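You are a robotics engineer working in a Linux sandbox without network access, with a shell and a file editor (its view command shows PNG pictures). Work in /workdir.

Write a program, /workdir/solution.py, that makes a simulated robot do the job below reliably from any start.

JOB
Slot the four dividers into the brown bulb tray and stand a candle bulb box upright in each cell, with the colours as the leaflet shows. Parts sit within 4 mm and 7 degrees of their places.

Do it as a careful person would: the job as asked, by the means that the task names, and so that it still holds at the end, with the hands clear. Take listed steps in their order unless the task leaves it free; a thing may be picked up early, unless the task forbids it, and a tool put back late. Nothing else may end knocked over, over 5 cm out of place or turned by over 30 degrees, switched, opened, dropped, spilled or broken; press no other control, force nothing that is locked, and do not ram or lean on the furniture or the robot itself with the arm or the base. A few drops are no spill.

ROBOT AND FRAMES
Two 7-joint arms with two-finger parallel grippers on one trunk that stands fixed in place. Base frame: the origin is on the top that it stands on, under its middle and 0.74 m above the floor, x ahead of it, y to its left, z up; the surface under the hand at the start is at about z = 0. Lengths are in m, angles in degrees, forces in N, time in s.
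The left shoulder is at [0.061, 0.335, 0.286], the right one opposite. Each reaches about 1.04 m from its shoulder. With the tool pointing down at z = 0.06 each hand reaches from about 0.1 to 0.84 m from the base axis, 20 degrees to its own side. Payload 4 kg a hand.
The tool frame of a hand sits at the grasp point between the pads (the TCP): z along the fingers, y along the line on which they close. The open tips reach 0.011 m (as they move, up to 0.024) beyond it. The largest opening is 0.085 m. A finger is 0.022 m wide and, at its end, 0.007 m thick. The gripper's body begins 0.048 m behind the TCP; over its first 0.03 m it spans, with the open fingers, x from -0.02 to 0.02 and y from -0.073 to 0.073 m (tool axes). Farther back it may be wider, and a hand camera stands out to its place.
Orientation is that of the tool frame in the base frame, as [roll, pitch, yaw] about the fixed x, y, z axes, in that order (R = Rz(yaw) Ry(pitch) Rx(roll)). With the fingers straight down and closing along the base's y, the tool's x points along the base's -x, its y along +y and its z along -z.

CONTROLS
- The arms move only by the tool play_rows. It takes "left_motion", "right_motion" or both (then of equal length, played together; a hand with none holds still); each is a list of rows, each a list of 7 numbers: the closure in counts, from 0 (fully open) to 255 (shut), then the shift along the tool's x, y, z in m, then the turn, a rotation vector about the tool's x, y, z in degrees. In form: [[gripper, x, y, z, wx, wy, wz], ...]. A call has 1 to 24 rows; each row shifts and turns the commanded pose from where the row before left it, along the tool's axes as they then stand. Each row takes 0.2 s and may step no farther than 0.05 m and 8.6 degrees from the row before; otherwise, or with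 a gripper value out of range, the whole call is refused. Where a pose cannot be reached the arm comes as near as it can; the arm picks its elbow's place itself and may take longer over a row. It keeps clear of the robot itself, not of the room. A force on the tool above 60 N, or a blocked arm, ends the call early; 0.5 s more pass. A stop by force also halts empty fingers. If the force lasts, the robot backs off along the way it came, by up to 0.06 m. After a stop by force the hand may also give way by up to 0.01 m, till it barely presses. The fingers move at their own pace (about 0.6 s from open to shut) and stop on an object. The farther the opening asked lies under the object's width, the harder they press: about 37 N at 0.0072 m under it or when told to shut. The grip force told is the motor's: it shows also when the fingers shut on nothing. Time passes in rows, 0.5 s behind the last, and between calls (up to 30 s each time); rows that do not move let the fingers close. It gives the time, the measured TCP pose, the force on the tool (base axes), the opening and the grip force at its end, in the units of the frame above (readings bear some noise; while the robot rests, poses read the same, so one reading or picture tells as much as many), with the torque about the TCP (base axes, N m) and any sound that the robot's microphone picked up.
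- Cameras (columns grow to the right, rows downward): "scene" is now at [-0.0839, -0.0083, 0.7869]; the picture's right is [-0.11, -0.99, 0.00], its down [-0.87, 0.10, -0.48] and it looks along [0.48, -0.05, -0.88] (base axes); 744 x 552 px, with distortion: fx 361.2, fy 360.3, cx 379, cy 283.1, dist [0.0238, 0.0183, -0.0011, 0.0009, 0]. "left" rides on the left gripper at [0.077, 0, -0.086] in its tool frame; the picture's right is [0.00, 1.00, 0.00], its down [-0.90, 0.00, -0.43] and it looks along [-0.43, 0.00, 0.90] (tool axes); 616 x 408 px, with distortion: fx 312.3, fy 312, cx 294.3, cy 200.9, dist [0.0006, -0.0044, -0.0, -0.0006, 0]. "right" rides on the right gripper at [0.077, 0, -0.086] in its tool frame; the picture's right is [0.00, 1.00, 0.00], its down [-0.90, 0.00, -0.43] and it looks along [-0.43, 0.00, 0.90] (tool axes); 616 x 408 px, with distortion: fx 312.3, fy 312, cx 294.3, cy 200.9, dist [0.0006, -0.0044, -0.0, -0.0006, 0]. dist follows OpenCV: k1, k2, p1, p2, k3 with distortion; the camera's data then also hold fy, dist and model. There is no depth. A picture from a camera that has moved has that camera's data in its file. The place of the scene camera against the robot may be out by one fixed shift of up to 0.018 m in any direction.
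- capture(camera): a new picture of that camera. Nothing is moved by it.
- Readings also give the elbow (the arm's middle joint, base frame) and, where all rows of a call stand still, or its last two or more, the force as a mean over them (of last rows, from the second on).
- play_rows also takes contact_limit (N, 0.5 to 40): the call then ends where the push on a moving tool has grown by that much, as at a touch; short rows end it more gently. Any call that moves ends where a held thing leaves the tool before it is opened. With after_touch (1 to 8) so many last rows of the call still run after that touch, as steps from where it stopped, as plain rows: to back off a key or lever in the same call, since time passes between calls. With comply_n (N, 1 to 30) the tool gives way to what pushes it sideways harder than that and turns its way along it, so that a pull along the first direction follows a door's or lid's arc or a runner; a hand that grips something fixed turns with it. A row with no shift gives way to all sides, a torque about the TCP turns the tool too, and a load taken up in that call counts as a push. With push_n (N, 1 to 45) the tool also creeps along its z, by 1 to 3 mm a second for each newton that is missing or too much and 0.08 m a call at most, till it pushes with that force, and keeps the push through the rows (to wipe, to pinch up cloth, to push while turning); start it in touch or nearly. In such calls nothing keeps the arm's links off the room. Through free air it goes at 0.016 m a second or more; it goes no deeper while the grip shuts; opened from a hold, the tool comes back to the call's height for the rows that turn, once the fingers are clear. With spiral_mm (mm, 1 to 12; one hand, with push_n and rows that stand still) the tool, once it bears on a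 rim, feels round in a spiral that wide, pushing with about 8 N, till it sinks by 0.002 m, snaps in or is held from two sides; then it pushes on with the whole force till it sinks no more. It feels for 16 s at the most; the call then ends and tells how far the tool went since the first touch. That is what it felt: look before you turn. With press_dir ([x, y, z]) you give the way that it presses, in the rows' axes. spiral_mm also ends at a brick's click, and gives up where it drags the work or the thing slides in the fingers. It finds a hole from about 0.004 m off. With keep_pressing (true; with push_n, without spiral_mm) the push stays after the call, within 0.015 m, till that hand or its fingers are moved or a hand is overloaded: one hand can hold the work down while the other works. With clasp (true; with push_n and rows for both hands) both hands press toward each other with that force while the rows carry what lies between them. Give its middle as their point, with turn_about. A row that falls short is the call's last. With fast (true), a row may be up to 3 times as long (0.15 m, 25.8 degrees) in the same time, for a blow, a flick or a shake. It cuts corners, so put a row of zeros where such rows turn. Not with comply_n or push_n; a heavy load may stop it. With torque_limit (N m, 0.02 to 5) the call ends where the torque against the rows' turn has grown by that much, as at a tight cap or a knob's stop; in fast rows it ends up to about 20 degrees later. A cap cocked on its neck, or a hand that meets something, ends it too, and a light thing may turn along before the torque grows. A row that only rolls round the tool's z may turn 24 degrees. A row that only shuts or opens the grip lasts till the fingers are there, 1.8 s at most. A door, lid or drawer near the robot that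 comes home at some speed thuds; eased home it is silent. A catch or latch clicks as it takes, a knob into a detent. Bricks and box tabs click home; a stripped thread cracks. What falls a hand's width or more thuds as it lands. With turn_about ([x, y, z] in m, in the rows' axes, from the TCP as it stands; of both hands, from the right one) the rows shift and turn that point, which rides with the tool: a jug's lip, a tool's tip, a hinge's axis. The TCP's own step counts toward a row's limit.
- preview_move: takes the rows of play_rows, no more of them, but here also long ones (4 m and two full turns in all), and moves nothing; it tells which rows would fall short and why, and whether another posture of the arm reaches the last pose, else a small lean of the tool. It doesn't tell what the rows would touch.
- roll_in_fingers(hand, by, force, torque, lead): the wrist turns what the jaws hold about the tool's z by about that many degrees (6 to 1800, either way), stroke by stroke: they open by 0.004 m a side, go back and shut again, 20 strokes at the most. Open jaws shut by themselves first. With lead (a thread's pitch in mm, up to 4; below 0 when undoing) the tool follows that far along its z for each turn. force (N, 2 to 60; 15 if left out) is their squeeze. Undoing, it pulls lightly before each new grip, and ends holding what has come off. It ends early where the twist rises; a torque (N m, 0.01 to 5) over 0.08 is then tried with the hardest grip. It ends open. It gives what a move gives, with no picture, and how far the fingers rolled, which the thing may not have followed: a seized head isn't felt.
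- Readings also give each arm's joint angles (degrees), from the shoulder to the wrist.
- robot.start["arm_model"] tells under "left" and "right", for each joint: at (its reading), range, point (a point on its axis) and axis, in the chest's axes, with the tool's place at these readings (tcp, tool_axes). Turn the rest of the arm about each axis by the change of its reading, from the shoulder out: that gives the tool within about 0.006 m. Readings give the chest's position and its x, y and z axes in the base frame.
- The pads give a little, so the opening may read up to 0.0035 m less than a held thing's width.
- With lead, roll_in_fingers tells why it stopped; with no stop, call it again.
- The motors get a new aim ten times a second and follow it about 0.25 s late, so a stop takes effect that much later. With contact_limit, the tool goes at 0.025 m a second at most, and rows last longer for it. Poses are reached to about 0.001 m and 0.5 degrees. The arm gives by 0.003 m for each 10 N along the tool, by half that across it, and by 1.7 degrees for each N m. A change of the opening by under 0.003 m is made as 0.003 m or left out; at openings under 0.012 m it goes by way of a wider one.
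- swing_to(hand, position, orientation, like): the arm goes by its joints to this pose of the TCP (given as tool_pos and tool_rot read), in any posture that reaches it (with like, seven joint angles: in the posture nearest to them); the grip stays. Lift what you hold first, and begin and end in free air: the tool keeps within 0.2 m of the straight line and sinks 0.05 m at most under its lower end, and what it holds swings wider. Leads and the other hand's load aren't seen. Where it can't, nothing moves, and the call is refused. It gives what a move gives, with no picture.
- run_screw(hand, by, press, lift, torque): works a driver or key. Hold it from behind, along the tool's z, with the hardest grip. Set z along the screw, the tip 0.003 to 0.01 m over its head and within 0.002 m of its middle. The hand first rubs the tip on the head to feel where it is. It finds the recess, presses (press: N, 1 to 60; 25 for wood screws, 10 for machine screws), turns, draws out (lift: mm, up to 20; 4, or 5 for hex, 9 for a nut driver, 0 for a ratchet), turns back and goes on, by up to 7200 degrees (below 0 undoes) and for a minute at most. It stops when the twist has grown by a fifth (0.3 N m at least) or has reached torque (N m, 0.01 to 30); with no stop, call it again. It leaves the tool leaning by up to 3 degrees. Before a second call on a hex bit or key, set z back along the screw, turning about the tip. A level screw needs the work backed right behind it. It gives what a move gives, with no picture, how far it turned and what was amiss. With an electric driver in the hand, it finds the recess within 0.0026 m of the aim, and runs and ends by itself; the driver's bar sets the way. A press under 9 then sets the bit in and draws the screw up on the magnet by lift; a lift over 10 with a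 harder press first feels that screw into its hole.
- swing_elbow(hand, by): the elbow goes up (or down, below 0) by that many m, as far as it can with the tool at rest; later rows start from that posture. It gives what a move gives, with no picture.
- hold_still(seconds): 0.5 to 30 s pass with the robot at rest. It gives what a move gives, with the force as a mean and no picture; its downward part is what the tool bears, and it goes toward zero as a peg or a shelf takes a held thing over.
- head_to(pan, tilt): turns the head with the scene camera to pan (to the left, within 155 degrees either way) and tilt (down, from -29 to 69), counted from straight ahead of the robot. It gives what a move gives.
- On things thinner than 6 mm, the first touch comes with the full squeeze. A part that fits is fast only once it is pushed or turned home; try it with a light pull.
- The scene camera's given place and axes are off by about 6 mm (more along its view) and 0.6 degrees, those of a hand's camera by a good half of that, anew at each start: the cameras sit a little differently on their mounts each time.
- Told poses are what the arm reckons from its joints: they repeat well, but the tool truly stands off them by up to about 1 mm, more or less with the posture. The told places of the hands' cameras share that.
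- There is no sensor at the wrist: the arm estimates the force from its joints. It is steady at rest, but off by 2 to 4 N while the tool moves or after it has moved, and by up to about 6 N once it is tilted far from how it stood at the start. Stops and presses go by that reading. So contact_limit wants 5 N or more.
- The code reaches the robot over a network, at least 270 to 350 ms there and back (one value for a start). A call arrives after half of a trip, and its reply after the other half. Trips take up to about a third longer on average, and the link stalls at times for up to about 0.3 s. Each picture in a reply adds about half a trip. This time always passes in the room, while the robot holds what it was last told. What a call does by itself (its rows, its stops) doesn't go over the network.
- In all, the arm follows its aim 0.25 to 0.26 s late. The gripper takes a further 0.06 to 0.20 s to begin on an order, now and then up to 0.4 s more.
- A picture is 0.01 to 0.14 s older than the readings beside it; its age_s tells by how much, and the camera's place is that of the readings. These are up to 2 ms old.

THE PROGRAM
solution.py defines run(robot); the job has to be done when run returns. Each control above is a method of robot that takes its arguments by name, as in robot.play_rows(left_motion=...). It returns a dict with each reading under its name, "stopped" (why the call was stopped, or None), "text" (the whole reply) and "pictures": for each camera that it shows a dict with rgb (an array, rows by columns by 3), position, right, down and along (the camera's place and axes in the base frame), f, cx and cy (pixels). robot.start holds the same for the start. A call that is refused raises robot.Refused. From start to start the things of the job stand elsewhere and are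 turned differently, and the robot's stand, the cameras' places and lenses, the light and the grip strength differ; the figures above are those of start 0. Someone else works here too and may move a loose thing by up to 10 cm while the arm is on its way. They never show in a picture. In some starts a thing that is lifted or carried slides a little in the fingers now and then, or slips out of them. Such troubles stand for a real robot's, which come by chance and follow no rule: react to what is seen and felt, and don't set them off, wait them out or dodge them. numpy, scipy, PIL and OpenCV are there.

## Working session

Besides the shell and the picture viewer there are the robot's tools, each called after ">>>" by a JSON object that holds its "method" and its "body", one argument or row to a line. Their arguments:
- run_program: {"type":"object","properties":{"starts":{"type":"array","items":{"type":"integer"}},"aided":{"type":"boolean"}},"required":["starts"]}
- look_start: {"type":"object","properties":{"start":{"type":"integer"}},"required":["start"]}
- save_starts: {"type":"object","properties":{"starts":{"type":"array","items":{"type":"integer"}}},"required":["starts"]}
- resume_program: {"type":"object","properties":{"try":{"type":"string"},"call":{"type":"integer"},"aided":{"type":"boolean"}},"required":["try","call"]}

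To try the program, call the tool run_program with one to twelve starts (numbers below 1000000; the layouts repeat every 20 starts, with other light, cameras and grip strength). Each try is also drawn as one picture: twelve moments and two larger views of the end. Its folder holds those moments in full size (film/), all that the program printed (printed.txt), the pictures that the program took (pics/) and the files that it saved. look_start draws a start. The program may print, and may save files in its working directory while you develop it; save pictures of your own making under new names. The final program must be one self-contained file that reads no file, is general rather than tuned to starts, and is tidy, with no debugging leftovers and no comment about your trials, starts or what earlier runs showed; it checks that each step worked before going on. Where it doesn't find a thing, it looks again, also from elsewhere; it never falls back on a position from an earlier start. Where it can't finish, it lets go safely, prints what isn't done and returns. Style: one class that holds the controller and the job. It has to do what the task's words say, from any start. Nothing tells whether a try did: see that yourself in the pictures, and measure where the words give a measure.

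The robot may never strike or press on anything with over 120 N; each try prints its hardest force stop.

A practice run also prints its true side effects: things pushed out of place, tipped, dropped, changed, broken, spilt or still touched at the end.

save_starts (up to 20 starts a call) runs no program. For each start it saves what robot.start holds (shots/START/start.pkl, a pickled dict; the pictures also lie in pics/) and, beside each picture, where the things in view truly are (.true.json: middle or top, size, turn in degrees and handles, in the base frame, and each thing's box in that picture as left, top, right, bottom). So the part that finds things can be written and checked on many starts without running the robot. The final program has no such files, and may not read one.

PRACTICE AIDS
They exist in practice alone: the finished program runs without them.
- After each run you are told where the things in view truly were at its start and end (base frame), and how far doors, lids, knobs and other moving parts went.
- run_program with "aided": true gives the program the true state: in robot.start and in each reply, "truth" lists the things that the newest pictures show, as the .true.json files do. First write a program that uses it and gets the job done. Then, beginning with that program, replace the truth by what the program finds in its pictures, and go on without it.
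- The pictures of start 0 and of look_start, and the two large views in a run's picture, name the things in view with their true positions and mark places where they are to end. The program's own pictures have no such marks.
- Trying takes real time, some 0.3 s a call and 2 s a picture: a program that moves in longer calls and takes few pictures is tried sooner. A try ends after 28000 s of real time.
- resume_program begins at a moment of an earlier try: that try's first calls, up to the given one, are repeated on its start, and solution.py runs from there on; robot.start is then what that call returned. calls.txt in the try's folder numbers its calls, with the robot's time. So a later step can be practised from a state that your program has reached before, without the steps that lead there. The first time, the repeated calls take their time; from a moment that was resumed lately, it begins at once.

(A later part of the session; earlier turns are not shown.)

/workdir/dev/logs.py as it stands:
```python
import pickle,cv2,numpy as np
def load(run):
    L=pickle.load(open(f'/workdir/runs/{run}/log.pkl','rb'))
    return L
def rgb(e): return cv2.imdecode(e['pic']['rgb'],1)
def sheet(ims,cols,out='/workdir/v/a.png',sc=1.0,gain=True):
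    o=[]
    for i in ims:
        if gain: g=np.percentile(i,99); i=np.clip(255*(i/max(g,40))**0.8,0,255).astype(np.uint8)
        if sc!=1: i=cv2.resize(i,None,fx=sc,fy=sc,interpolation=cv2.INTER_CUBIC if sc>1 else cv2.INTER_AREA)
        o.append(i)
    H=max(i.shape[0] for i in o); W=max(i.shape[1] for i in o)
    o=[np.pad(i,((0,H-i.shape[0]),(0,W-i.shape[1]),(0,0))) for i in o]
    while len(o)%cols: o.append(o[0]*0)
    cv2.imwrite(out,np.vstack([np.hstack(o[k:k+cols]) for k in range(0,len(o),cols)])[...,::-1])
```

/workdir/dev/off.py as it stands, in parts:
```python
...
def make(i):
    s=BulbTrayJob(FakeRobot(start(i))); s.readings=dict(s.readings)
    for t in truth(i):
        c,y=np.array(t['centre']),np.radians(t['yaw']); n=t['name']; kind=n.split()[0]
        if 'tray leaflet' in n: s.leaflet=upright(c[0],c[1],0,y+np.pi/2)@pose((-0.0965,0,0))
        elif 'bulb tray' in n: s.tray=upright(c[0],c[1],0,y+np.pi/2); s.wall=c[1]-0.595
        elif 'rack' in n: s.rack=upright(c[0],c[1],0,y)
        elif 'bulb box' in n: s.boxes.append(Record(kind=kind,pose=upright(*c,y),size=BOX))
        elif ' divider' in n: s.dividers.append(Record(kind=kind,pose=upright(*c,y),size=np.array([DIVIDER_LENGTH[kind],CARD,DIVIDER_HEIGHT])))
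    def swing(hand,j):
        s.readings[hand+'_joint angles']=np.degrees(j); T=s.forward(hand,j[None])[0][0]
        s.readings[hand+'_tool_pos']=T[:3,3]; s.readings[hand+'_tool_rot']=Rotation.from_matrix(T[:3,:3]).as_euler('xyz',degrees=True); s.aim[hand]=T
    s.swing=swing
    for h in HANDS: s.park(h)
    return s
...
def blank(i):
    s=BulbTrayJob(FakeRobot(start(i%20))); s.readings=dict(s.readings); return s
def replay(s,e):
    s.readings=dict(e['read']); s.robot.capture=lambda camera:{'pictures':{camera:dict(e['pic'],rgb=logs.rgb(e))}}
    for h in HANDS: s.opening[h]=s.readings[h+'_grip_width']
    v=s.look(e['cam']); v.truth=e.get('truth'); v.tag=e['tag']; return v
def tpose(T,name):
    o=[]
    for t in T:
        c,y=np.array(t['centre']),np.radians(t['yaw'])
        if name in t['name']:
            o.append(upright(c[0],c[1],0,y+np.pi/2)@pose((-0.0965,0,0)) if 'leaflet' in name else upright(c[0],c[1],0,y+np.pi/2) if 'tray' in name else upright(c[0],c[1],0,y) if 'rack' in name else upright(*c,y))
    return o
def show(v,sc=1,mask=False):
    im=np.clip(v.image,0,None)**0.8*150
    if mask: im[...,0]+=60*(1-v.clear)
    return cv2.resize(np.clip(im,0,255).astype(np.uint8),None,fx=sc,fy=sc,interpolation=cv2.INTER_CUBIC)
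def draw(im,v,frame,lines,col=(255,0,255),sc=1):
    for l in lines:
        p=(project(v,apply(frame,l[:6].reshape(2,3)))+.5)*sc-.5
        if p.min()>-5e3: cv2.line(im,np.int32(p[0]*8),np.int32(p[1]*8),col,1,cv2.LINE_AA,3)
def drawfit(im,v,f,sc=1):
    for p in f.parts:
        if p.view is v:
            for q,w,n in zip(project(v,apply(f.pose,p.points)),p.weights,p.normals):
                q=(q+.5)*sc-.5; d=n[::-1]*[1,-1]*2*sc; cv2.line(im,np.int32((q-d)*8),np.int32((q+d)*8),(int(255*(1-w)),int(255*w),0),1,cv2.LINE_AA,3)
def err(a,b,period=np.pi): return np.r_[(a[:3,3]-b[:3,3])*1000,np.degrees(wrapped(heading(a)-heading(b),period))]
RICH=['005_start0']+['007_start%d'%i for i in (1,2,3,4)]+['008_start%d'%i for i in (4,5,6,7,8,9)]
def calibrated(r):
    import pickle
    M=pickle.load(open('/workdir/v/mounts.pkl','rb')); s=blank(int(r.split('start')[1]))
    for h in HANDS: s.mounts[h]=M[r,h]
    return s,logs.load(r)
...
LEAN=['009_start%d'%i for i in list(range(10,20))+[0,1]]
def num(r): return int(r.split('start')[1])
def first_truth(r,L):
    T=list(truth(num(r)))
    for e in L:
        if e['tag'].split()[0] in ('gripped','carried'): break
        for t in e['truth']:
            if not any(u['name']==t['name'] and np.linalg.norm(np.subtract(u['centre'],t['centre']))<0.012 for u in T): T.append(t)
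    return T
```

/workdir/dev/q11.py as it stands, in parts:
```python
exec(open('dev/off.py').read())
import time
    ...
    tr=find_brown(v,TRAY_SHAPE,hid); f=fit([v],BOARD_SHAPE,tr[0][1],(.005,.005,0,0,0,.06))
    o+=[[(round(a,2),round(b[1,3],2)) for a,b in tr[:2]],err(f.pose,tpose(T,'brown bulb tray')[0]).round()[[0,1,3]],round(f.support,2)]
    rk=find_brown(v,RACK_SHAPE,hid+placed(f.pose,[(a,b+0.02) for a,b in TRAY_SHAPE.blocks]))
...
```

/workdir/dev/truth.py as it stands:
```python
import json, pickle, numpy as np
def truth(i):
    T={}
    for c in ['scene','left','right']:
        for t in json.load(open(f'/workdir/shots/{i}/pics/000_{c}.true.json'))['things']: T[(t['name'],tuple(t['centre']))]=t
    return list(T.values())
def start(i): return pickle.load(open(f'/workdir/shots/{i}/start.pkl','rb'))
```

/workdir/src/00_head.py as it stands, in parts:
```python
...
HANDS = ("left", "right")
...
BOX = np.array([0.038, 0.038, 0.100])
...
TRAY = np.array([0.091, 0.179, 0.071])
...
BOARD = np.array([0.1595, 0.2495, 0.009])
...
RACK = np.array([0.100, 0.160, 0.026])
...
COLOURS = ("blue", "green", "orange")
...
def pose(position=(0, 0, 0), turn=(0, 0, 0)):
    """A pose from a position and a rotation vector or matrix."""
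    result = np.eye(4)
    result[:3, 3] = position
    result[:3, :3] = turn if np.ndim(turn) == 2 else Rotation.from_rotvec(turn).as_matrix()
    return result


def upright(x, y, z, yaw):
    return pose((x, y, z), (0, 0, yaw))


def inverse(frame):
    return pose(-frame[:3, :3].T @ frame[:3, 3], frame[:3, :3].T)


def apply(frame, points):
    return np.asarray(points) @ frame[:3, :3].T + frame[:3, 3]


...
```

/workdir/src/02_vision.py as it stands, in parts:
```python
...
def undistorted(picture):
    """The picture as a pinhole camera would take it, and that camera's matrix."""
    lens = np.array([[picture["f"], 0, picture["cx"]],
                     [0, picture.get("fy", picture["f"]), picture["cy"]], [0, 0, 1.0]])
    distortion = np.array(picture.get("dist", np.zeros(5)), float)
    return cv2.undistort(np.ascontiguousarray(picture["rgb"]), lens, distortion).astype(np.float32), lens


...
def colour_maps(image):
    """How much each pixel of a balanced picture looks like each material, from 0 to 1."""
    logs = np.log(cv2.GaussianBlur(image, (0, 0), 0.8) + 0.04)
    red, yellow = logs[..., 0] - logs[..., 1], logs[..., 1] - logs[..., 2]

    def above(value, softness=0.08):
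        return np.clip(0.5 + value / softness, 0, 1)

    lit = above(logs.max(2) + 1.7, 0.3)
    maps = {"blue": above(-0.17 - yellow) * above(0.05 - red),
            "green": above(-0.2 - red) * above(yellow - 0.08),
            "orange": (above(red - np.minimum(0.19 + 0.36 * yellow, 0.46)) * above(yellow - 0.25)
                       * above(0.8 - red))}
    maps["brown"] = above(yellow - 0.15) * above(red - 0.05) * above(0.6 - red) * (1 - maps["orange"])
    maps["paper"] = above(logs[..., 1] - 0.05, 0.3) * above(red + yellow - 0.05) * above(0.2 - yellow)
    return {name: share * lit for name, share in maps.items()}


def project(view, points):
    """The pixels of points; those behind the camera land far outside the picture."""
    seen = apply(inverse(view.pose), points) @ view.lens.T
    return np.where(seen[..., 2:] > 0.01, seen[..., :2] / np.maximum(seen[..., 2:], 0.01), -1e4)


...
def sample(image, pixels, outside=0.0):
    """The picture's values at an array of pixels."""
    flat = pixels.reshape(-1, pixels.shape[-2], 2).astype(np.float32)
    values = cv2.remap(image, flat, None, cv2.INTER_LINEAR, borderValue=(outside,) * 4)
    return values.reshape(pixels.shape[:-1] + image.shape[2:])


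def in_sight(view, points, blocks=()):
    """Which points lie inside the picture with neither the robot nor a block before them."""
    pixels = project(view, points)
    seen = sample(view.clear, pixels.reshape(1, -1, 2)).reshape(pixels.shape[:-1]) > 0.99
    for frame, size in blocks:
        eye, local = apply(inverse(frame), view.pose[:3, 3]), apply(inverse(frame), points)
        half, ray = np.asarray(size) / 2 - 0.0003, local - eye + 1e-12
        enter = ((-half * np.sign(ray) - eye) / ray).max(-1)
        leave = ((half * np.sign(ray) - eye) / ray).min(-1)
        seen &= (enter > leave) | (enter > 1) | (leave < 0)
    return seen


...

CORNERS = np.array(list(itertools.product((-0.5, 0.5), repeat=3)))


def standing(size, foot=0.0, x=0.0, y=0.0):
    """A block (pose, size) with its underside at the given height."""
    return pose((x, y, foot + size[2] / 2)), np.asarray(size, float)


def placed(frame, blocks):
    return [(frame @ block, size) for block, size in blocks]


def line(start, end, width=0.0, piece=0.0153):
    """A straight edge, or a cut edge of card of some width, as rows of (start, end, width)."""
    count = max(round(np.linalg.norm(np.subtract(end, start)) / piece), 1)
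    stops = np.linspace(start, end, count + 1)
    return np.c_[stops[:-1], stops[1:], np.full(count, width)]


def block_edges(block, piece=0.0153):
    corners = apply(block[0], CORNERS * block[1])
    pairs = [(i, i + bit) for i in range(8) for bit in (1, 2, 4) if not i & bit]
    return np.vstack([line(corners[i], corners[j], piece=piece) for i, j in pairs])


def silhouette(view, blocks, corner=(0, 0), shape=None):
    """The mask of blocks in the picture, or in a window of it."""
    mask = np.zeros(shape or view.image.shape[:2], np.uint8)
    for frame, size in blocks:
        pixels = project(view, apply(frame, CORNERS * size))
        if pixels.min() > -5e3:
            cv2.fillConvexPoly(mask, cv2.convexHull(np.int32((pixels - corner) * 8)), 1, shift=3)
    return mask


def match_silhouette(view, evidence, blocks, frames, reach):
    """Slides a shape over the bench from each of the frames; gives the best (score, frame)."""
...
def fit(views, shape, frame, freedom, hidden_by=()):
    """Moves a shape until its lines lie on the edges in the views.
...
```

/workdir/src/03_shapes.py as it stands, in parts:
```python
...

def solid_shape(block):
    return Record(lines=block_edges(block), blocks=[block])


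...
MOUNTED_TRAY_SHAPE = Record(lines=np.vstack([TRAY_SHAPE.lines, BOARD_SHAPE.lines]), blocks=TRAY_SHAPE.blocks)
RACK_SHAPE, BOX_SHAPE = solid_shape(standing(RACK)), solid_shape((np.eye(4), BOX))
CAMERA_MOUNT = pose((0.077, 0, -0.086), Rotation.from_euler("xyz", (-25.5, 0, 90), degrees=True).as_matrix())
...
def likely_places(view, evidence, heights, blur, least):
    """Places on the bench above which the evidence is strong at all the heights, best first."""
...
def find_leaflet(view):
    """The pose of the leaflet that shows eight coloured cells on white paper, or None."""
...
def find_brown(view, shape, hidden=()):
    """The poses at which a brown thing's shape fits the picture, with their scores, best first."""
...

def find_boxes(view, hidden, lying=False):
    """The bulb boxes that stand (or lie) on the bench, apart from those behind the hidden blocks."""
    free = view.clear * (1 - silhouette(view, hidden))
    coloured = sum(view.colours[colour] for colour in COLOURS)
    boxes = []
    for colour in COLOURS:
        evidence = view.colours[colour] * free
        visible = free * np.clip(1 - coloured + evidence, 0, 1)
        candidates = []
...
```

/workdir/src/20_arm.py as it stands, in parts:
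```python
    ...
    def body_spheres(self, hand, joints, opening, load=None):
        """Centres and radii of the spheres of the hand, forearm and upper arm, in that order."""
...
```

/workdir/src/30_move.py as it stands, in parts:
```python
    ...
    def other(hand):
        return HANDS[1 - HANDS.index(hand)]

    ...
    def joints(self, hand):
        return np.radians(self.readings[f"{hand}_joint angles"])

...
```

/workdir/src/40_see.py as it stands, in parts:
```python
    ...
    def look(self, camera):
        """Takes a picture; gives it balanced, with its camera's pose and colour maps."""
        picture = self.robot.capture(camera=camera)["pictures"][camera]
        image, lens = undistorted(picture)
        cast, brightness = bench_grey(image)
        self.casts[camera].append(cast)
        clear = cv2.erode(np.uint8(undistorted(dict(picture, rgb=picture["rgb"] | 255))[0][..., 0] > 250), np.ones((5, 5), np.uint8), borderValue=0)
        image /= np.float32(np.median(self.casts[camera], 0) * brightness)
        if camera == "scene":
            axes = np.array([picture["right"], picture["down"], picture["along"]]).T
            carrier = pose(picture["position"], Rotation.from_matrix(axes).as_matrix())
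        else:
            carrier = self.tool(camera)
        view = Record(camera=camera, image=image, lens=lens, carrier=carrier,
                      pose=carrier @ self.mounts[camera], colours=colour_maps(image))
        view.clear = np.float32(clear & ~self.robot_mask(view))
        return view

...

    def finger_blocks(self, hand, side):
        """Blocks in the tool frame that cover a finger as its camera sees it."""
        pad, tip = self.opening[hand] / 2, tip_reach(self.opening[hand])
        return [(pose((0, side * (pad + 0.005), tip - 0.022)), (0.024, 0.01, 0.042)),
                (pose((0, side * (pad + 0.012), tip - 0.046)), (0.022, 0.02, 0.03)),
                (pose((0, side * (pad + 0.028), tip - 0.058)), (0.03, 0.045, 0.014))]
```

```bash
cd /workdir && cat >> src/40_see.py <<'E'
    def calibrate(self, camera, sightings, slack):
        """Corrects a camera's mount so that all its sightings agree.

        A sighting is a thing's pose and a fit of that thing; together the things may shift
        by about `slack`. Gives that shift.
        """
        spread = np.array([0.006] * 3 + [0.01] * 3 + [slack, slack, 5 * slack])
        centre = sightings[0][0]

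        def corrected(amounts):
            change = amounts * spread
            return (self.mounts[camera] @ pose(change[:3], change[3:6]),
                    centre @ upright(change[6], change[7], 0, change[8]) @ inverse(centre))

        def misfit(amounts):
            mount, shift = corrected(amounts)
            errors = [0.3 * amounts]
            for frame, found in sightings:
                for part in found.parts:
                    view = Record(pose=part.view.carrier @ mount, lens=part.view.lens)
                    offsets = project(view, apply(shift @ frame, part.points)) - part.pixels
                    errors.append(np.sum(offsets * part.normals, 1) * np.sqrt(part.weights))
            return np.concatenate(errors)

        amounts = np.zeros(9)
        for scale in (4.0, 0.7):
            amounts = optimize.least_squares(misfit, amounts, loss="cauchy", f_scale=scale).x
        self.mounts[camera], shift = corrected(amounts)
        return shift

E
cat > dev/q12.py <<'E'
exec(open('dev/off.py').read())
import time,pickle
M=pickle.load(open('v/mounts.pkl','rb'))
E={'scene':[],'survey':[],'hover':[],'near':[]}; bad=[]; t0=time.time(); n=0
for r in RICH+LEAN:
    L=logs.load(r); i=num(r); s=blank(i); T=first_truth(r,L)
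    for h in HANDS:
        if (r,h) in M: s.mounts[h]=M[r,h]
    lf,tr,rk=[tpose(T,k)[0] for k in('tray leaflet','brown bulb tray','rack')]
    v=replay(s,[e for e in L if e['tag']=='scene'][0])
    s.calibrate('scene',[(tr,fit([v],BOARD_SHAPE,find_brown(v,TRAY_SHAPE)[0][1],(.005,.005,0,0,0,.06))),(lf,fit([v],LEAFLET_SHAPE,find_leaflet(v),(.003,.003,.003,0,0,.02)))],1e-5)
    hid=placed(lf,LEAFLET_SHAPE.blocks)+placed(tr,[standing(TRAY)])
    for k,e in enumerate(L):
        tag=e['tag'].split()[0]
        if tag not in E or (tag in('hover','near') and (e['cam']=='left' or r in LEAN)): continue
        v=replay(s,e); B=find_boxes(v,hid); n+=1
        B=[b for b in B if np.abs(apply(inverse(tr),b.pose[:3,3])[:2]/BOARD[:2]).max()>0.5]
        TB=[t for t in (T if tag=='scene' else e['truth']) if 'bulb box' in t['name'] and t['centre'][2]<0.055]
        for b in B:
            m=[t for t in TB if t['name'].startswith(b.kind) and np.linalg.norm(t['centre']-b.pose[:3,3])<0.025]
            if m:
                x=err(b.pose,upright(*m[0]['centre'],np.radians(m[0]['yaw'])),np.pi/2); TB.remove(m[0])
                if r in RICH or tag=='scene': E[tag].append(np.r_[x[[0,1,3]],b.support,b.seen,b.filled,b.count,np.linalg.norm(b.pose[:2,3]-v.carrier[:2,3])])
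            else: bad.append(('FALSE',r,k,tag,b.kind,b.pose[:2,3].round(2),np.round([b.support,b.seen,b.filled,b.count],2)))
        for t in TB:
            if in_sight(v,apply(pose(t['centre']),CORNERS*BOX*.7),hid).mean()>0.8: bad.append(('miss',r,k,tag,t['name'][:5],t['centre']))
print(n,time.time()-t0)
for k,x in E.items():
    x=np.array(x); print(k,len(x),'abs err pct50/90/99/100',[np.percentile(np.abs(x[:,j]),[50,90,99,100]) for j in range(3)],'\n   support',np.percentile(x[:,3],[0,2,10,50]),'filled',np.percentile(x[:,5],[0,2,10,50]))
pickle.dump((E,bad),open('v/boxes.pkl','wb'))
print(len(bad))
for b in bad[:70]: print(*b)
E
python3 dev/q12.py
```

```text
239 49.445279121398926
scene 174 abs err pct50/90/99/100 [array([ 1.61,  6.39, 13.01, 13.44]), array([ 1.69,  4.4 , 11.81, 14.19]), array([ 2.91,  8.89, 36.83, 41.48])] 
   support [0.24 0.53 0.62 0.73] filled [0.57 0.6  0.68 0.78]
survey 279 abs err pct50/90/99/100 [array([ 0.65,  1.92,  6.19, 16.91]), array([ 0.7 ,  1.99,  9.21, 19.92]), array([ 0.72,  2.46, 33.67, 42.81])] 
   support [0.21 0.46 0.58 0.73] filled [0.57 0.59 0.7  0.81]
hover 193 abs err pct50/90/99/100 [array([ 0.58,  2.84, 15.37, 23.03]), array([ 0.69,  2.84, 19.15, 21.38]), array([ 0.5 , 14.65, 36.74, 40.18])] 
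   support [0.31 0.44 0.51 0.73] filled [0.56 0.58 0.68 0.8 ]
near 142 abs err pct50/90/99/100 [array([ 0.54,  3.41, 12.77, 18.81]), array([ 0.71,  4.08,  9.69, 11.17]), array([ 0.53, 20.19, 41.82, 42.37])] 
   support [0.15 0.33 0.48 0.69] filled [0.6  0.66 0.71 0.83]
54
FALSE 005_start0 7 survey blue [ 0.34 -0.28] [ 0.43  0.72  0.61 26.  ]
miss 005_start0 8 survey green [0.192, -0.044, 0.05]
miss 005_start0 10 survey green [0.192, -0.044, 0.05]
FALSE 005_start0 84 near blue [ 0.3  -0.37] [0.54 0.52 0.58 9.  ]
miss 007_start1 10 survey green [0.205, -0.125, 0.05]
miss 007_start2 10 survey green [0.154, -0.161, 0.05]
miss 007_start2 11 survey green [0.154, -0.161, 0.05]
miss 007_start2 66 hover green [0.154, -0.161, 0.05]
FALSE 007_start2 83 near orange [ 0.13 -0.44] [ 0.84  0.77  0.7  21.  ]
miss 007_start2 83 near orang [0.142, -0.41, 0.05]
FALSE 007_start2 116 hover green [ 0.21 -0.11] [ 0.34  0.43  0.64 20.  ]
miss 007_start3 10 survey blue  [0.229, -0.236, 0.05]
FALSE 007_start3 11 survey orange [ 0.37 -0.4 ] [ 0.29  0.99  0.73 29.  ]
miss 007_start3 11 survey orang [0.372, -0.352, 0.05]
miss 007_start3 58 hover orang [0.372, -0.352, 0.05]
FALSE 007_start3 59 near blue [ 0.28 -0.51] [ 0.38  0.49  0.57 17.  ]
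FALSE 007_start3 67 near green [ 0.43 -0.41] [ 0.39  0.88  0.63 25.  ]
miss 007_start3 74 hover orang [0.372, -0.352, 0.05]
FALSE 007_start4 8 survey green [ 0.46 -0.04] [ 0.48  0.61  0.78 20.  ]
miss 007_start4 8 survey green [0.442, -0.056, 0.05]
miss 007_start4 10 survey orang [0.22, -0.174, 0.05]
FALSE 007_start4 45 hover blue [ 0.33 -0.24] [ 0.63  0.58  0.65 21.  ]
FALSE 007_start4 62 near green [ 0.44 -0.08] [ 0.57  0.48  0.57 15.  ]
FALSE 007_start4 69 hover blue [ 0.54 -0.1 ] [ 0.38  0.76  0.63 17.  ]
FALSE 007_start4 92 hover blue [ 0.54 -0.11] [ 0.28  0.77  0.61 26.  ]
miss 008_start4 11 survey orang [0.22, -0.174, 0.05]
FALSE 008_start4 58 hover blue [ 0.33 -0.24] [ 0.62  0.56  0.64 20.  ]
FALSE 008_start4 77 near green [ 0.44 -0.08] [ 0.55  0.48  0.57 15.  ]
FALSE 008_start4 85 hover blue [ 0.54 -0.1 ] [ 0.37  0.75  0.63 16.  ]
FALSE 008_start4 102 hover blue [ 0.54 -0.11] [ 0.21  0.78  0.6  33.  ]
FALSE 008_start4 112 near blue [ 0.33 -0.26] [ 0.32  0.94  0.6  28.  ]
FALSE 008_start5 10 survey blue [ 0.55 -0.22] [ 0.26  1.03  0.64 33.  ]
FALSE 008_start5 67 hover blue [ 0.54 -0.22] [ 0.23  1.02  0.65 33.  ]
FALSE 008_start5 67 hover blue [ 0.57 -0.04] [ 0.16  0.68  0.66 29.  ]
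miss 008_start5 67 hover blue  [0.291, -0.213, 0.05]
FALSE 008_start5 68 near blue [ 0.53 -0.23] [ 0.18  0.87  0.63 29.  ]
FALSE 008_start5 94 hover blue [0.24 0.41] [ 0.49  0.53  0.79 13.  ]
FALSE 008_start5 102 hover blue [ 0.21 -0.21] [ 0.62  0.52  0.67 18.  ]
FALSE 008_start5 102 hover blue [ 0.54 -0.23] [ 0.24  0.95  0.61 29.  ]
FALSE 008_start6 1 scene blue [0.83 0.64] [ 0.21  0.95  0.61 27.  ]
miss 008_start6 12 survey green [0.187, 0.013, 0.05]
FALSE 008_start7 10 survey blue [ 0.55 -0.2 ] [ 0.34  1.    0.65 27.  ]
FALSE 008_start7 57 hover blue [ 0.56 -0.04] [ 0.18  0.88  0.78 33.  ]
FALSE 008_start7 58 near blue [ 0.56 -0.04] [ 0.21  0.86  0.77 29.  ]
FALSE 008_start7 93 hover blue [0.25 0.37] [ 0.4   0.63  0.71 16.  ]
miss 008_start8 9 survey orang [0.471, -0.109, 0.05]
miss 008_start8 12 survey green [0.203, -0.125, 0.05]
FALSE 008_start9 10 survey blue [ 0.44 -0.2 ] [ 0.38  0.93  0.57 25.  ]
FALSE 008_start9 10 survey blue [ 0.62 -0.2 ] [ 0.37  0.89  0.58 24.  ]
FALSE 008_start9 67 hover blue [ 0.45 -0.18] [ 0.3   0.76  0.72 11.  ]
FALSE 008_start9 68 near blue [ 0.44 -0.18] [ 0.37  0.58  0.61 17.  ]
FALSE 008_start9 94 hover blue [-0.04 -0.17] [ 0.48  0.58  0.62 21.  ]
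FALSE 008_start9 128 near blue [ 0.44 -0.2 ] [ 0.21  0.8   0.59 27.  ]
FALSE 009_start14 0 scene blue [0.81 0.7 ] [ 0.35  1.09  0.61 33.  ]
```

```bash
cd /workdir && python3 - <<'E'
s=open('src/02_vision.py').read()
s=s.replace('''        pixels = project(view, apply(frame, CORNERS * size))
        if pixels.min() > -5e3:
            cv2.fillConvexPoly(mask, cv2.convexHull(np.int32((pixels - corner) * 8)), 1, shift=3)
''','''        pixels = project(view, apply(frame, CORNERS * size))
        if pixels.min() < -5e3:
            pixels = project(view, apply(frame, LATTICE * size))
            pixels = pixels[np.abs(pixels).max(1) < 5e3]
        if len(pixels) > 2:
            cv2.fillConvexPoly(mask, cv2.convexHull(np.int32((pixels - corner) * 8)), 1, shift=3)
''')
s=s.replace('''repeat=3)))

''','''repeat=3)))
LATTICE = np.array(list(itertools.product(np.linspace(-0.5, 0.5, 8), repeat=3)))

''',1)
open('src/02_vision.py','w').write(s)
s=open('src/03_shapes.py').read()
a=s.index("def find_boxes")
s=s[:a]+'''def colour_cover(view, colour, frame, hidden_by):
    """The share of a box that is in plain sight, and the share of that which has its colour."""
    points = apply(frame, LATTICE * (BOX - 0.004))
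    pixels = project(view, points)[None]
    own = sample(view.colours[colour], pixels)[0]
    others = sum(sample(view.colours[other], pixels)[0] for other in COLOURS if other != colour)
    seen = in_sight(view, points, hidden_by) * np.clip(1 - others, 0, 1)
    return seen.mean(), own @ seen / (seen.sum() + 1e-6)


def fit_box(view, colour, place, hidden_by, lying=False):
    """The box of a colour that fits the picture best near a place on the bench."""
    if lying:
        frames = [upright(*place[:2], BOX[0] / 2, yaw) @ pose(turn=(np.pi / 2, 0, 0))
                  for yaw in np.radians(np.arange(0, 180, 11.25))]
    else:
        frames = [upright(*place[:2], BOX[2] / 2, yaw) for yaw in np.radians(np.arange(0, 90, 11.25))]
    others = sum(view.colours[other] for other in COLOURS if other != colour)
    evidence = np.maximum(view.colours[colour] * view.clear, 0.4 * np.maximum(others, 1 - view.clear))
    frame = match_silhouette(view, evidence - 0.4, BOX_SHAPE.blocks, frames, 0.025)[1]
    axis, freedom = (1, (0.003, 0, 0.003, 0, 0.1, 0)) if lying else (2, (0.003, 0.003, 0, 0, 0, 0.15))
    fits = [fit([view], BOX_SHAPE, frame @ pose(turn=np.eye(3)[axis] * turn), freedom, hidden_by)
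            for turn in ((0,) if lying else (0, np.pi / 4))]
    found = max(fits, key=lambda found: found.support)
    seen, filled = colour_cover(view, colour, found.pose, hidden_by)
    distance = np.linalg.norm(found.pose[:3, 3] - view.pose[:3, 3])
    return Record(kind=colour, pose=found.pose, size=BOX, support=found.support, seen=seen, filled=filled,
                  doubt=distance / (found.support * seen * filled + 1e-6) ** 2)


def find_boxes(view, hidden_by, explained, lying=False):
    """The bulb boxes that stand (or lie) on the bench, other than those that are explained."""
    boxes = []
    for colour in COLOURS:
        fresh = view.colours[colour] * view.clear * (1 - silhouette(view, explained))
        places = likely_places(view, fresh, np.linspace(0.005, 0.033 if lying else 0.095, 6), 0.009, 0.4)
        candidates = [fit_box(view, colour, place, hidden_by, lying) for place in places
                      if in_sight(view, place + [[0, 0, 0.03], [0, 0, 0.09]], hidden_by).any()]
        for box in sorted(candidates, key=lambda box: box.doubt):
            mask = silhouette(view, [(box.pose, BOX)]) > 0
            apart = all(np.linalg.norm(box.pose[:3, 3] - other.pose[:3, 3]) > 0.036 for other in boxes)
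            if (apart and box.seen > 0.55 and box.filled > 0.6 and box.support > 0.5
                    and fresh[mask].mean() > 0.25):
                boxes.append(box)
                fresh[mask] = 0
    return boxes


'''
open('src/03_shapes.py','w').write(s)
s=open('dev/q12.py').read()
s=s.replace("B=find_boxes(v,hid)","B=find_boxes(v,hid,[(upright(*t['centre'],np.radians(t['yaw'])),BOX+0.004) for t in e['truth'] if 'bulb box' in t['name'] and t['centre'][2]>0.055])").replace("b.count","b.doubt")
s=s.replace("    for k,e in enumerate(L):","    for k,e in enumerate(L):")
s=s.replace("if r in RICH or tag=='scene': E[tag].append(","if r in RICH or tag=='scene': E['target' if tag in('hover','near') and np.linalg.norm(b.pose[:2,3]-v.carrier[:2,3])<0.012 else tag].append(").replace("'near':[]}","'near':[],'target':[]}")
open('dev/q12.py','w').write(s)
E
python3 dev/q12.py
```

```text
239 58.03536939620972
scene 169 abs err pct50/90/99/100 [array([ 1.57,  5.82, 10.73, 11.1 ]), array([ 1.59,  4.31, 11.98, 14.19]), array([ 2.51,  7.24, 24.12, 36.27])] 
   support [0.54 0.56 0.64 0.74] filled [0.68 0.71 0.76 0.83]
survey 265 abs err pct50/90/99/100 [array([0.63, 1.8 , 3.91, 5.42]), array([0.69, 1.74, 3.1 , 5.32]), array([ 0.6 ,  1.65, 12.49, 23.13])] 
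   support [0.52 0.56 0.63 0.73] filled [0.61 0.63 0.73 0.84]
hover 111 abs err pct50/90/99/100 [array([0.71, 2.55, 6.95, 7.04]), array([0.72, 2.94, 7.04, 7.97]), array([ 0.64, 13.9 , 31.15, 36.44])] 
   support [0.53 0.54 0.58 0.72] filled [0.61 0.62 0.66 0.79]
near 61 abs err pct50/90/99/100 [array([ 0.87,  5.04, 13.37, 15.59]), array([0.85, 4.63, 6.88, 7.37]), array([ 0.91, 25.11, 37.05, 42.42])] 
   support [0.51 0.51 0.53 0.66] filled [0.65 0.66 0.7  0.8 ]
target 151 abs err pct50/90/99/100 [array([0.39, 0.99, 3.  , 3.71]), array([0.47, 1.2 , 1.97, 2.7 ]), array([ 0.32,  1.03, 14.23, 16.21])] 
   support [0.51 0.55 0.65 0.74] filled [0.62 0.64 0.71 0.85]
43
miss 005_start0 8 survey green [0.192, -0.044, 0.05]
miss 005_start0 10 survey green [0.192, -0.044, 0.05]
miss 005_start0 11 survey blue  [0.382, -0.208, 0.05]
miss 005_start0 11 survey green [0.192, -0.044, 0.05]
miss 005_start0 56 near orang [0.389, -0.446, 0.05]
miss 007_start1 0 scene orang [0.042, -0.092, 0.05]
miss 007_start1 10 survey green [0.205, -0.125, 0.05]
miss 007_start1 11 survey green [0.205, -0.125, 0.05]
miss 007_start2 8 survey green [0.315, -0.373, 0.05]
miss 007_start2 10 survey green [0.154, -0.161, 0.05]
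miss 007_start2 11 survey green [0.154, -0.161, 0.05]
miss 007_start2 50 hover blue  [0.343, -0.307, 0.05]
miss 007_start2 66 hover green [0.154, -0.161, 0.05]
FALSE 007_start2 83 near orange [ 0.13 -0.44] [0.84 0.8  0.7  1.88]
miss 007_start2 83 near orang [0.142, -0.41, 0.05]
miss 007_start3 10 survey blue  [0.229, -0.236, 0.05]
miss 007_start3 11 survey orang [0.372, -0.352, 0.05]
miss 007_start3 51 near orang [0.38, -0.439, 0.05]
miss 007_start3 58 hover orang [0.372, -0.352, 0.05]
miss 007_start3 59 near green [0.448, -0.381, 0.05]
miss 007_start3 74 hover orang [0.372, -0.352, 0.05]
miss 007_start3 75 near orang [0.372, -0.352, 0.05]
miss 007_start3 89 near blue  [0.244, -0.506, 0.05]
miss 007_start4 10 survey orang [0.22, -0.174, 0.05]
miss 007_start4 11 survey blue  [0.233, -0.032, 0.05]
FALSE 007_start4 45 hover blue [ 0.33 -0.24] [0.65 0.69 0.67 3.12]
miss 007_start4 54 near orang [0.22, -0.174, 0.05]
miss 008_start4 11 survey orang [0.22, -0.174, 0.05]
miss 008_start4 12 survey blue  [0.233, -0.032, 0.05]
miss 008_start4 12 survey orang [0.22, -0.174, 0.05]
FALSE 008_start4 58 hover blue [ 0.33 -0.24] [0.64 0.68 0.66 3.33]
miss 008_start4 68 near orang [0.22, -0.174, 0.05]
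miss 008_start5 67 hover blue  [0.291, -0.213, 0.05]
FALSE 008_start5 94 hover blue [0.25 0.42] [ 0.54  0.58  0.79 15.26]
miss 008_start6 12 survey green [0.187, 0.013, 0.05]
miss 008_start6 57 near orang [0.388, -0.202, 0.05]
miss 008_start7 9 survey blue  [0.25, -0.274, 0.05]
miss 008_start8 12 survey green [0.203, -0.125, 0.05]
miss 008_start8 85 hover green [0.111, -0.18, 0.05]
miss 008_start8 86 near green [0.111, -0.18, 0.05]
miss 008_start9 1 scene green [0.082, -0.076, 0.05]
miss 008_start9 58 hover orang [0.301, -0.271, 0.05]
miss 009_start19 0 scene blue  [0.455, -0.081, 0.05]
```

```bash
cd /workdir && cat > dev/q13.py <<'E'
exec(open('dev/off.py').read())
ims=[]
for r,k in eval(sys.argv[1]):
    s,L=calibrated(r); T=first_truth(r,L); e=L[k]; v=replay(s,e)
    lf,tr,rk=[tpose(T,k)[0] for k in('tray leaflet','brown bulb tray','rack')]
    hid=placed(lf,LEAFLET_SHAPE.blocks)+placed(tr,[standing(TRAY)])
    im=show(v,1,True)
    for b in find_boxes(v,hid,[]): draw(im,v,b.pose,BOX_SHAPE.lines)
    cm=np.dstack([v.colours['orange'],v.colours['green'],v.colours['blue']])*255
    ims+=[im,cm.astype(np.uint8)]
logs.sheet(ims,4,gain=False,sc=0.75)
E
python3 dev/q13.py "[('005_start0',8),('005_start0',11),('007_start2',10),('007_start3',58),('007_start2',83),('008_start4',11),('008_start8',85),('008_start9',58)]"
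```

```text
(no output)
```

View /workdir/v/a.png

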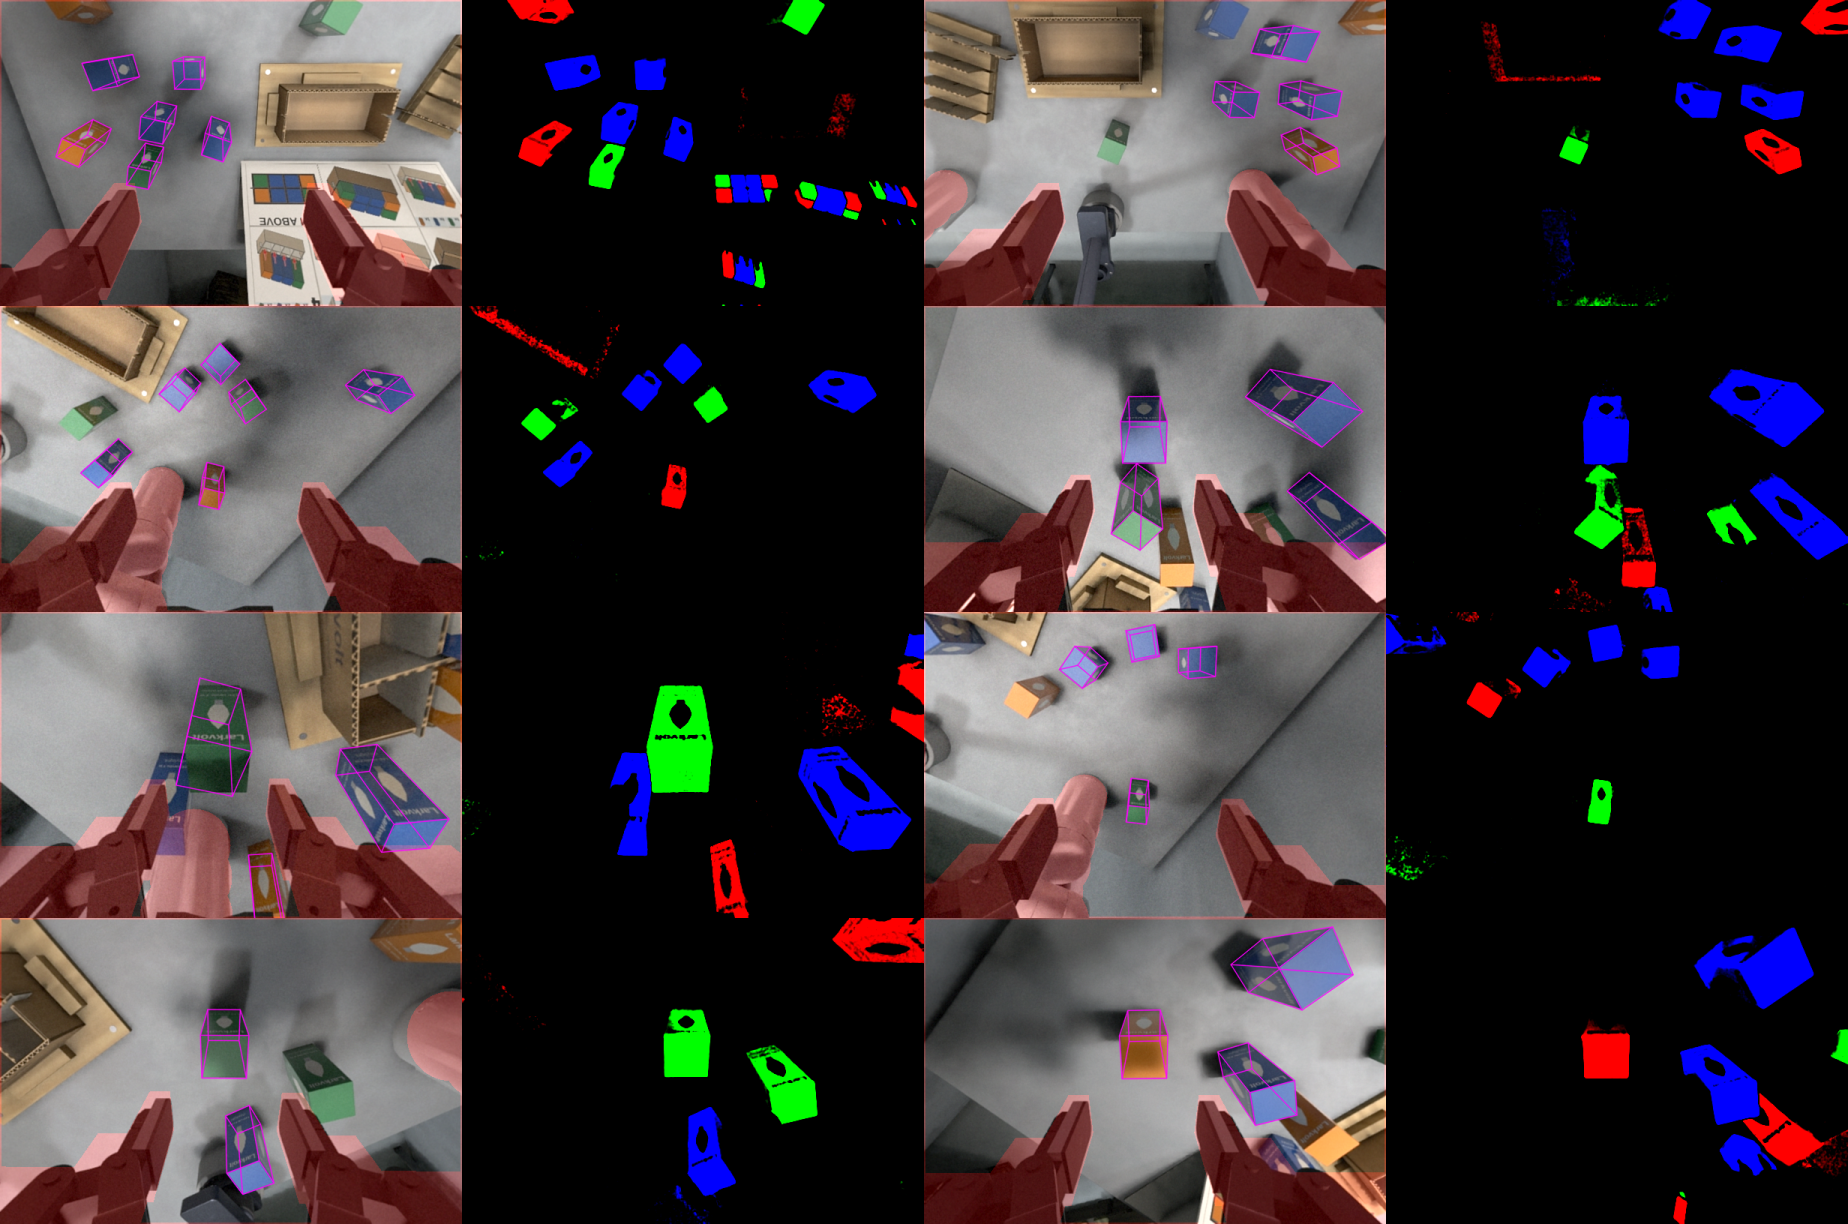

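```bash
cd /workdir && cat > dev/q14.py <<'E'
exec(open('dev/off.py').read())
ims=[]
for r in RICH:
    s,L=calibrated(r)
    for k,e in enumerate(L):
        if e['cam']=='right' and e['tag'].split()[0] in('hover','near'):
            v=replay(s,e); c=e['tag'].split()[1]; P=min(tpose(e['truth'],c+' candle'),key=lambda P:np.linalg.norm(P[:3,3]-(v.carrier@pose((0,0,0.08)))[:3,3]))
            b=fit_box(v,c,P[:3,3]+[0.005,-0.005,0],[]); x=err(b.pose,P,np.pi/2)
            if np.abs(x).max()>2 or b.support<0.55:
                f=fit([v],BOX_SHAPE,P,(.001,.001,0,0,0,.02)); print(r,k,e['tag'],x,round(b.support,2),round(b.filled,2),'| from truth',err(f.pose,P,np.pi/2),round(f.support,2))
                im=show(v); drawfit(im,v,fit([v],BOX_SHAPE,b.pose,(1e-4,1e-4,0,0,0,1e-3))); ims.append(im[40:340,180:440])
logs.sheet(ims,6,gain=False)
E
python3 dev/q14.py
```

```text
005_start0 71 hover blue [-1.39 -0.27 -0.    0.4 ] 0.44 0.87 | from truth [-0.09 -0.73  0.   -0.16] 0.58
007_start2 67 near blue [-0.95  0.84 -0.    5.99] 0.5 0.61 | from truth [0.32 1.24 0.   0.45] 0.54
007_start2 129 near orange [ 0.59  0.92  0.   -5.41] 0.71 0.71 | from truth [-0.73  0.69  0.   -0.22] 0.72
008_start4 86 near green [ 0.45 -1.84 -0.    4.28] 0.7 0.86 | from truth [ 0.64 -0.9   0.    0.22] 0.72
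008_start5 94 hover green [ 0.2   0.96  0.   -3.31] 0.7 0.78 | from truth [-0.21  0.33  0.   -0.5 ] 0.69
008_start5 95 near green [  3.17   1.1    0.   -12.08] 0.79 0.73 | from truth [-0.4   0.93  0.   -0.61] 0.72
008_start7 94 near green [-0.4   1.18 -0.   -2.89] 0.79 0.72 | from truth [-0.8   0.66  0.   -0.51] 0.8
```

View /workdir/v/a.png

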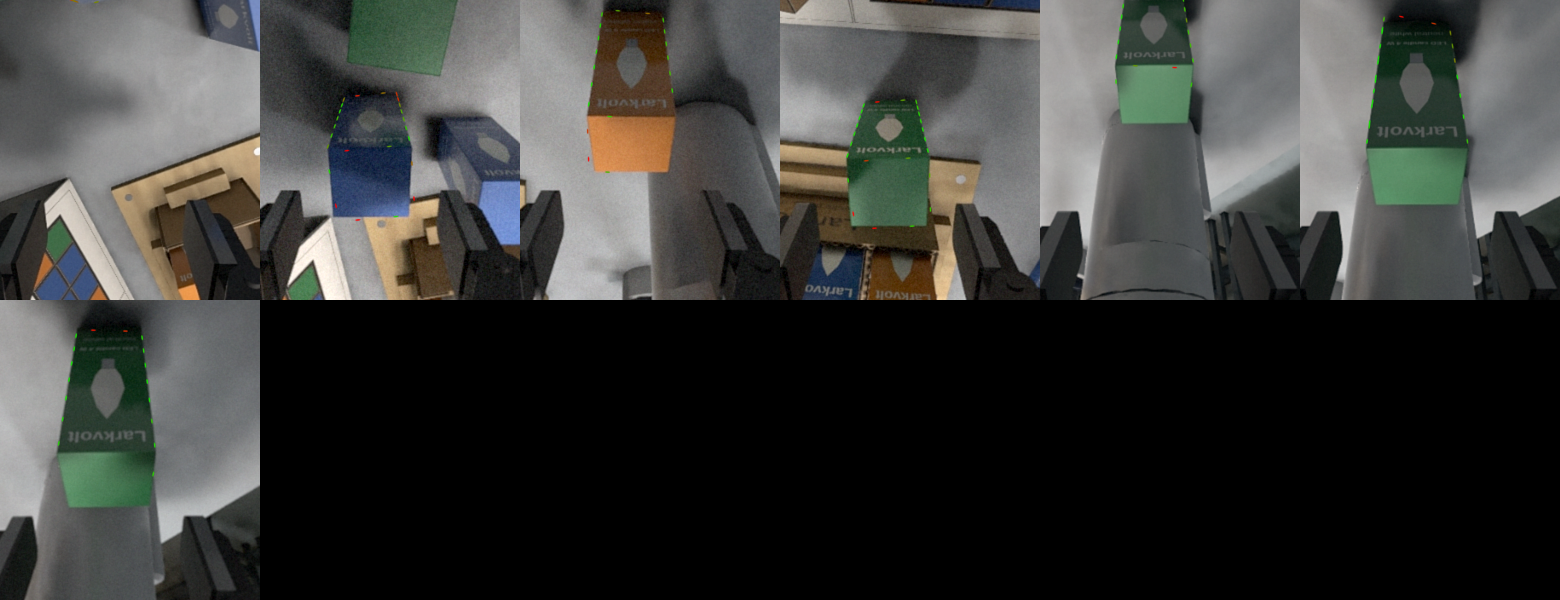

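```bash
cd /workdir && python3 - <<'E'
s=open('src/02_vision.py').read()
s=s.replace('''    seen = sample(view.clear, pixels.reshape(1, -1, 2)).reshape(pixels.shape[:-1]) > 0.99
''','''    depths = apply(inverse(view.pose), points)[..., 2]
    seen = sample(view.nearness, pixels.reshape(1, -1, 2), 1e3).reshape(depths.shape) * np.abs(depths) < 1
''')
s=s.replace('''above(-0.17 - yellow) * above(0.05 - red)''','''above(-0.16 - yellow, 0.12) * above(0.05 - red)''')
s=s.replace('''above(-0.2 - red) * above(yellow - 0.08)''','''above(-0.13 - red, 0.14) * above(yellow - 0.04)''')
s=s.replace('''def block_edges(block, piece=0.0153):
    corners = apply(block[0], CORNERS * block[1])
    pairs = [(i, i + bit) for i in range(8) for bit in (1, 2, 4) if not i & bit]
    return np.vstack([line(corners[i], corners[j], piece=piece) for i, j in pairs])
''','''def block_edges(block, top=0.015, rest=0.015):
    """A block's edges, cut into pieces of one length round its top and of another elsewhere."""
    corners = apply(block[0], CORNERS * block[1])
    pairs = [(i, i + bit) for i in range(8) for bit in (1, 2, 4) if not i & bit]
    return np.vstack([line(corners[i], corners[j], piece=top if i & 1 else rest) for i, j in pairs])
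''')
open('src/02_vision.py','w').write(s)
s=open('src/03_shapes.py').read()
s=s.replace('''def solid_shape(block):
    return Record(lines=block_edges(block), blocks=[block])''','''def solid_shape(block, top, rest):
    return Record(lines=block_edges(block, top, rest), blocks=[block])''')
s=s.replace("solid_shape(standing(RACK)), solid_shape((np.eye(4), BOX))","solid_shape(standing(RACK), 0.013, 0.025), solid_shape((np.eye(4), BOX), 0.0095, 0.02)")
s=s.replace('''    points = apply(frame, LATTICE * (BOX - 0.004))
''','''    points = apply(frame, LATTICE * (BOX - 0.004))
    points[::3, 2] = points[:, 2].max()
''')
s=s.replace('''    evidence = np.maximum(view.colours[colour] * view.clear, 0.4 * np.maximum(others, 1 - view.clear))
''','''    covered = view.nearness * apply(inverse(view.pose), frames[0][:3, 3])[2] > 1
    evidence = np.maximum(view.colours[colour], 0.4 * np.maximum(others, covered))
''')
s=s.replace("view.colours[colour] * view.clear * (1 -","view.colours[colour] * (1 -")
s=s.replace("np.linspace(0.005, 0.033 if lying else 0.095, 6), 0.009, 0.4)","BOX[0 if lying else 2] * np.array([0.1, 0.4, 0.7, 0.9, 1, 1]), 0.009, 0.4)")
s=s.replace("box.filled > 0.6 and","box.filled > 0.55 and")
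open('src/03_shapes.py','w').write(s)
s=open('src/40_see.py').read()
a=s.index("        clear = cv2.erode"); b=s.index("        image /= ")
s=s[:a]+s[b:]
a=s.index("        view.clear = "); b=s.index("    def finger_blocks")
s=s[:a]+'''        view.nearness = self.robot_nearness(view)
        view.nearness[undistorted(dict(picture, rgb=picture["rgb"] | 255))[0][..., 0] < 250] = 1e3
        return view

    def robot_nearness(self, view):
        """For each pixel that an arm covers, one over its depth; zero elsewhere."""
        nearness = np.zeros(view.image.shape[:2], np.float32)
        spheres = []
        for hand in HANDS:
            centres, radii, in_hand = self.body_spheres(hand, self.joints(hand)[None], self.opening[hand])
            column = self.arms[hand].shoulder * np.linspace([1, 1, 0.1], [1, 1, 1], 7)
            spheres += list(zip(centres[0], radii))[in_hand if hand == view.camera else 0:]
            spheres += [(centre, 0.05) for centre in column]
        spheres = [(apply(inverse(view.pose), centre)[2], centre, radius) for centre, radius in spheres]
        for depth, centre, radius in sorted(spheres, key=lambda sphere: -sphere[0]):
            if depth > 1.5 * radius:
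                cv2.circle(nearness, np.int32(project(view, centre)), int(view.lens[0, 0] * radius / depth),
                           1 / depth, -1)
        if view.camera in HANDS:
            fingers = self.finger_blocks(view.camera, -1) + self.finger_blocks(view.camera, 1)
            nearness[silhouette(view, placed(view.carrier, fingers)) > 0] = 1 / 0.125
        return nearness

'''+s[b:]
open('src/40_see.py','w').write(s)
s=open('dev/off.py').read()
s=s.replace("60*(1-v.clear)","60*(v.nearness>0)")
open('dev/off.py','w').write(s)
E
python3 dev/q14.py; python3 dev/q12.py
```

```text
007_start3 50 hover orange [ 9.72 13.6  -0.    0.13] 0.29 0.83 | from truth [-0.05  1.15  0.    0.77] 0.85
008_start7 94 near green [ 0.84 -1.84 -0.    0.78] 0.55 0.88 | from truth [ 0.83 -1.76  0.    0.56] 0.54
008_start7 120 near blue [-0.23  0.42  0.   -0.37] 0.53 0.9 | from truth [-0.21  0.38  0.   -0.24] 0.53
239 85.59068775177002
scene 172 abs err pct50/90/99/100 [array([ 1.34,  4.9 , 10.87, 11.27]), array([ 1.47,  3.56, 12.36, 14.34]), array([ 1.68,  3.9 , 10.2 , 12.46])] 
   support [0.51 0.59 0.67 0.75] filled [0.56 0.82 0.84 0.9 ]
survey 285 abs err pct50/90/99/100 [array([0.58, 1.68, 2.72, 4.16]), array([0.61, 1.55, 2.91, 3.43]), array([0.45, 1.17, 1.89, 5.92])] 
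   support [0.54 0.61 0.66 0.74] filled [0.56 0.73 0.82 0.9 ]
hover 107 abs err pct50/90/99/100 [array([ 0.41,  1.83, 20.85, 22.34]), array([0.56, 1.42, 8.37, 8.55]), array([ 0.37,  1.4 , 23.8 , 30.33])] 
   support [0.55 0.59 0.63 0.73] filled [0.65 0.7  0.79 0.86]
near 52 abs err pct50/90/99/100 [array([0.37, 1.4 , 6.03, 7.62]), array([0.61, 1.52, 8.83, 9.62]), array([ 0.42,  1.21, 35.66, 37.95])] 
   support [0.51 0.51 0.58 0.68] filled [0.67 0.72 0.79 0.86]
target 153 abs err pct50/90/99/100 [array([0.36, 0.91, 1.47, 1.6 ]), array([0.43, 1.01, 1.57, 1.82]), array([0.24, 0.64, 0.97, 1.14])] 
   support [0.53 0.58 0.63 0.73] filled [0.68 0.75 0.81 0.91]
9
miss 007_start3 50 hover orang [0.38, -0.439, 0.05]
miss 007_start3 74 hover orang [0.372, -0.352, 0.05]
miss 007_start4 54 near orang [0.22, -0.174, 0.05]
miss 008_start4 68 near orang [0.22, -0.174, 0.05]
miss 008_start5 68 near blue  [0.291, -0.213, 0.05]
miss 008_start6 1 scene blue  [0.183, -0.39, 0.05]
miss 008_start8 86 near green [0.111, -0.18, 0.05]
miss 008_start8 86 near blue  [0.07, -0.07, 0.05]
FALSE 009_start15 0 scene blue [ 0.54 -0.25] [ 0.5   0.69  0.79 13.04]
```

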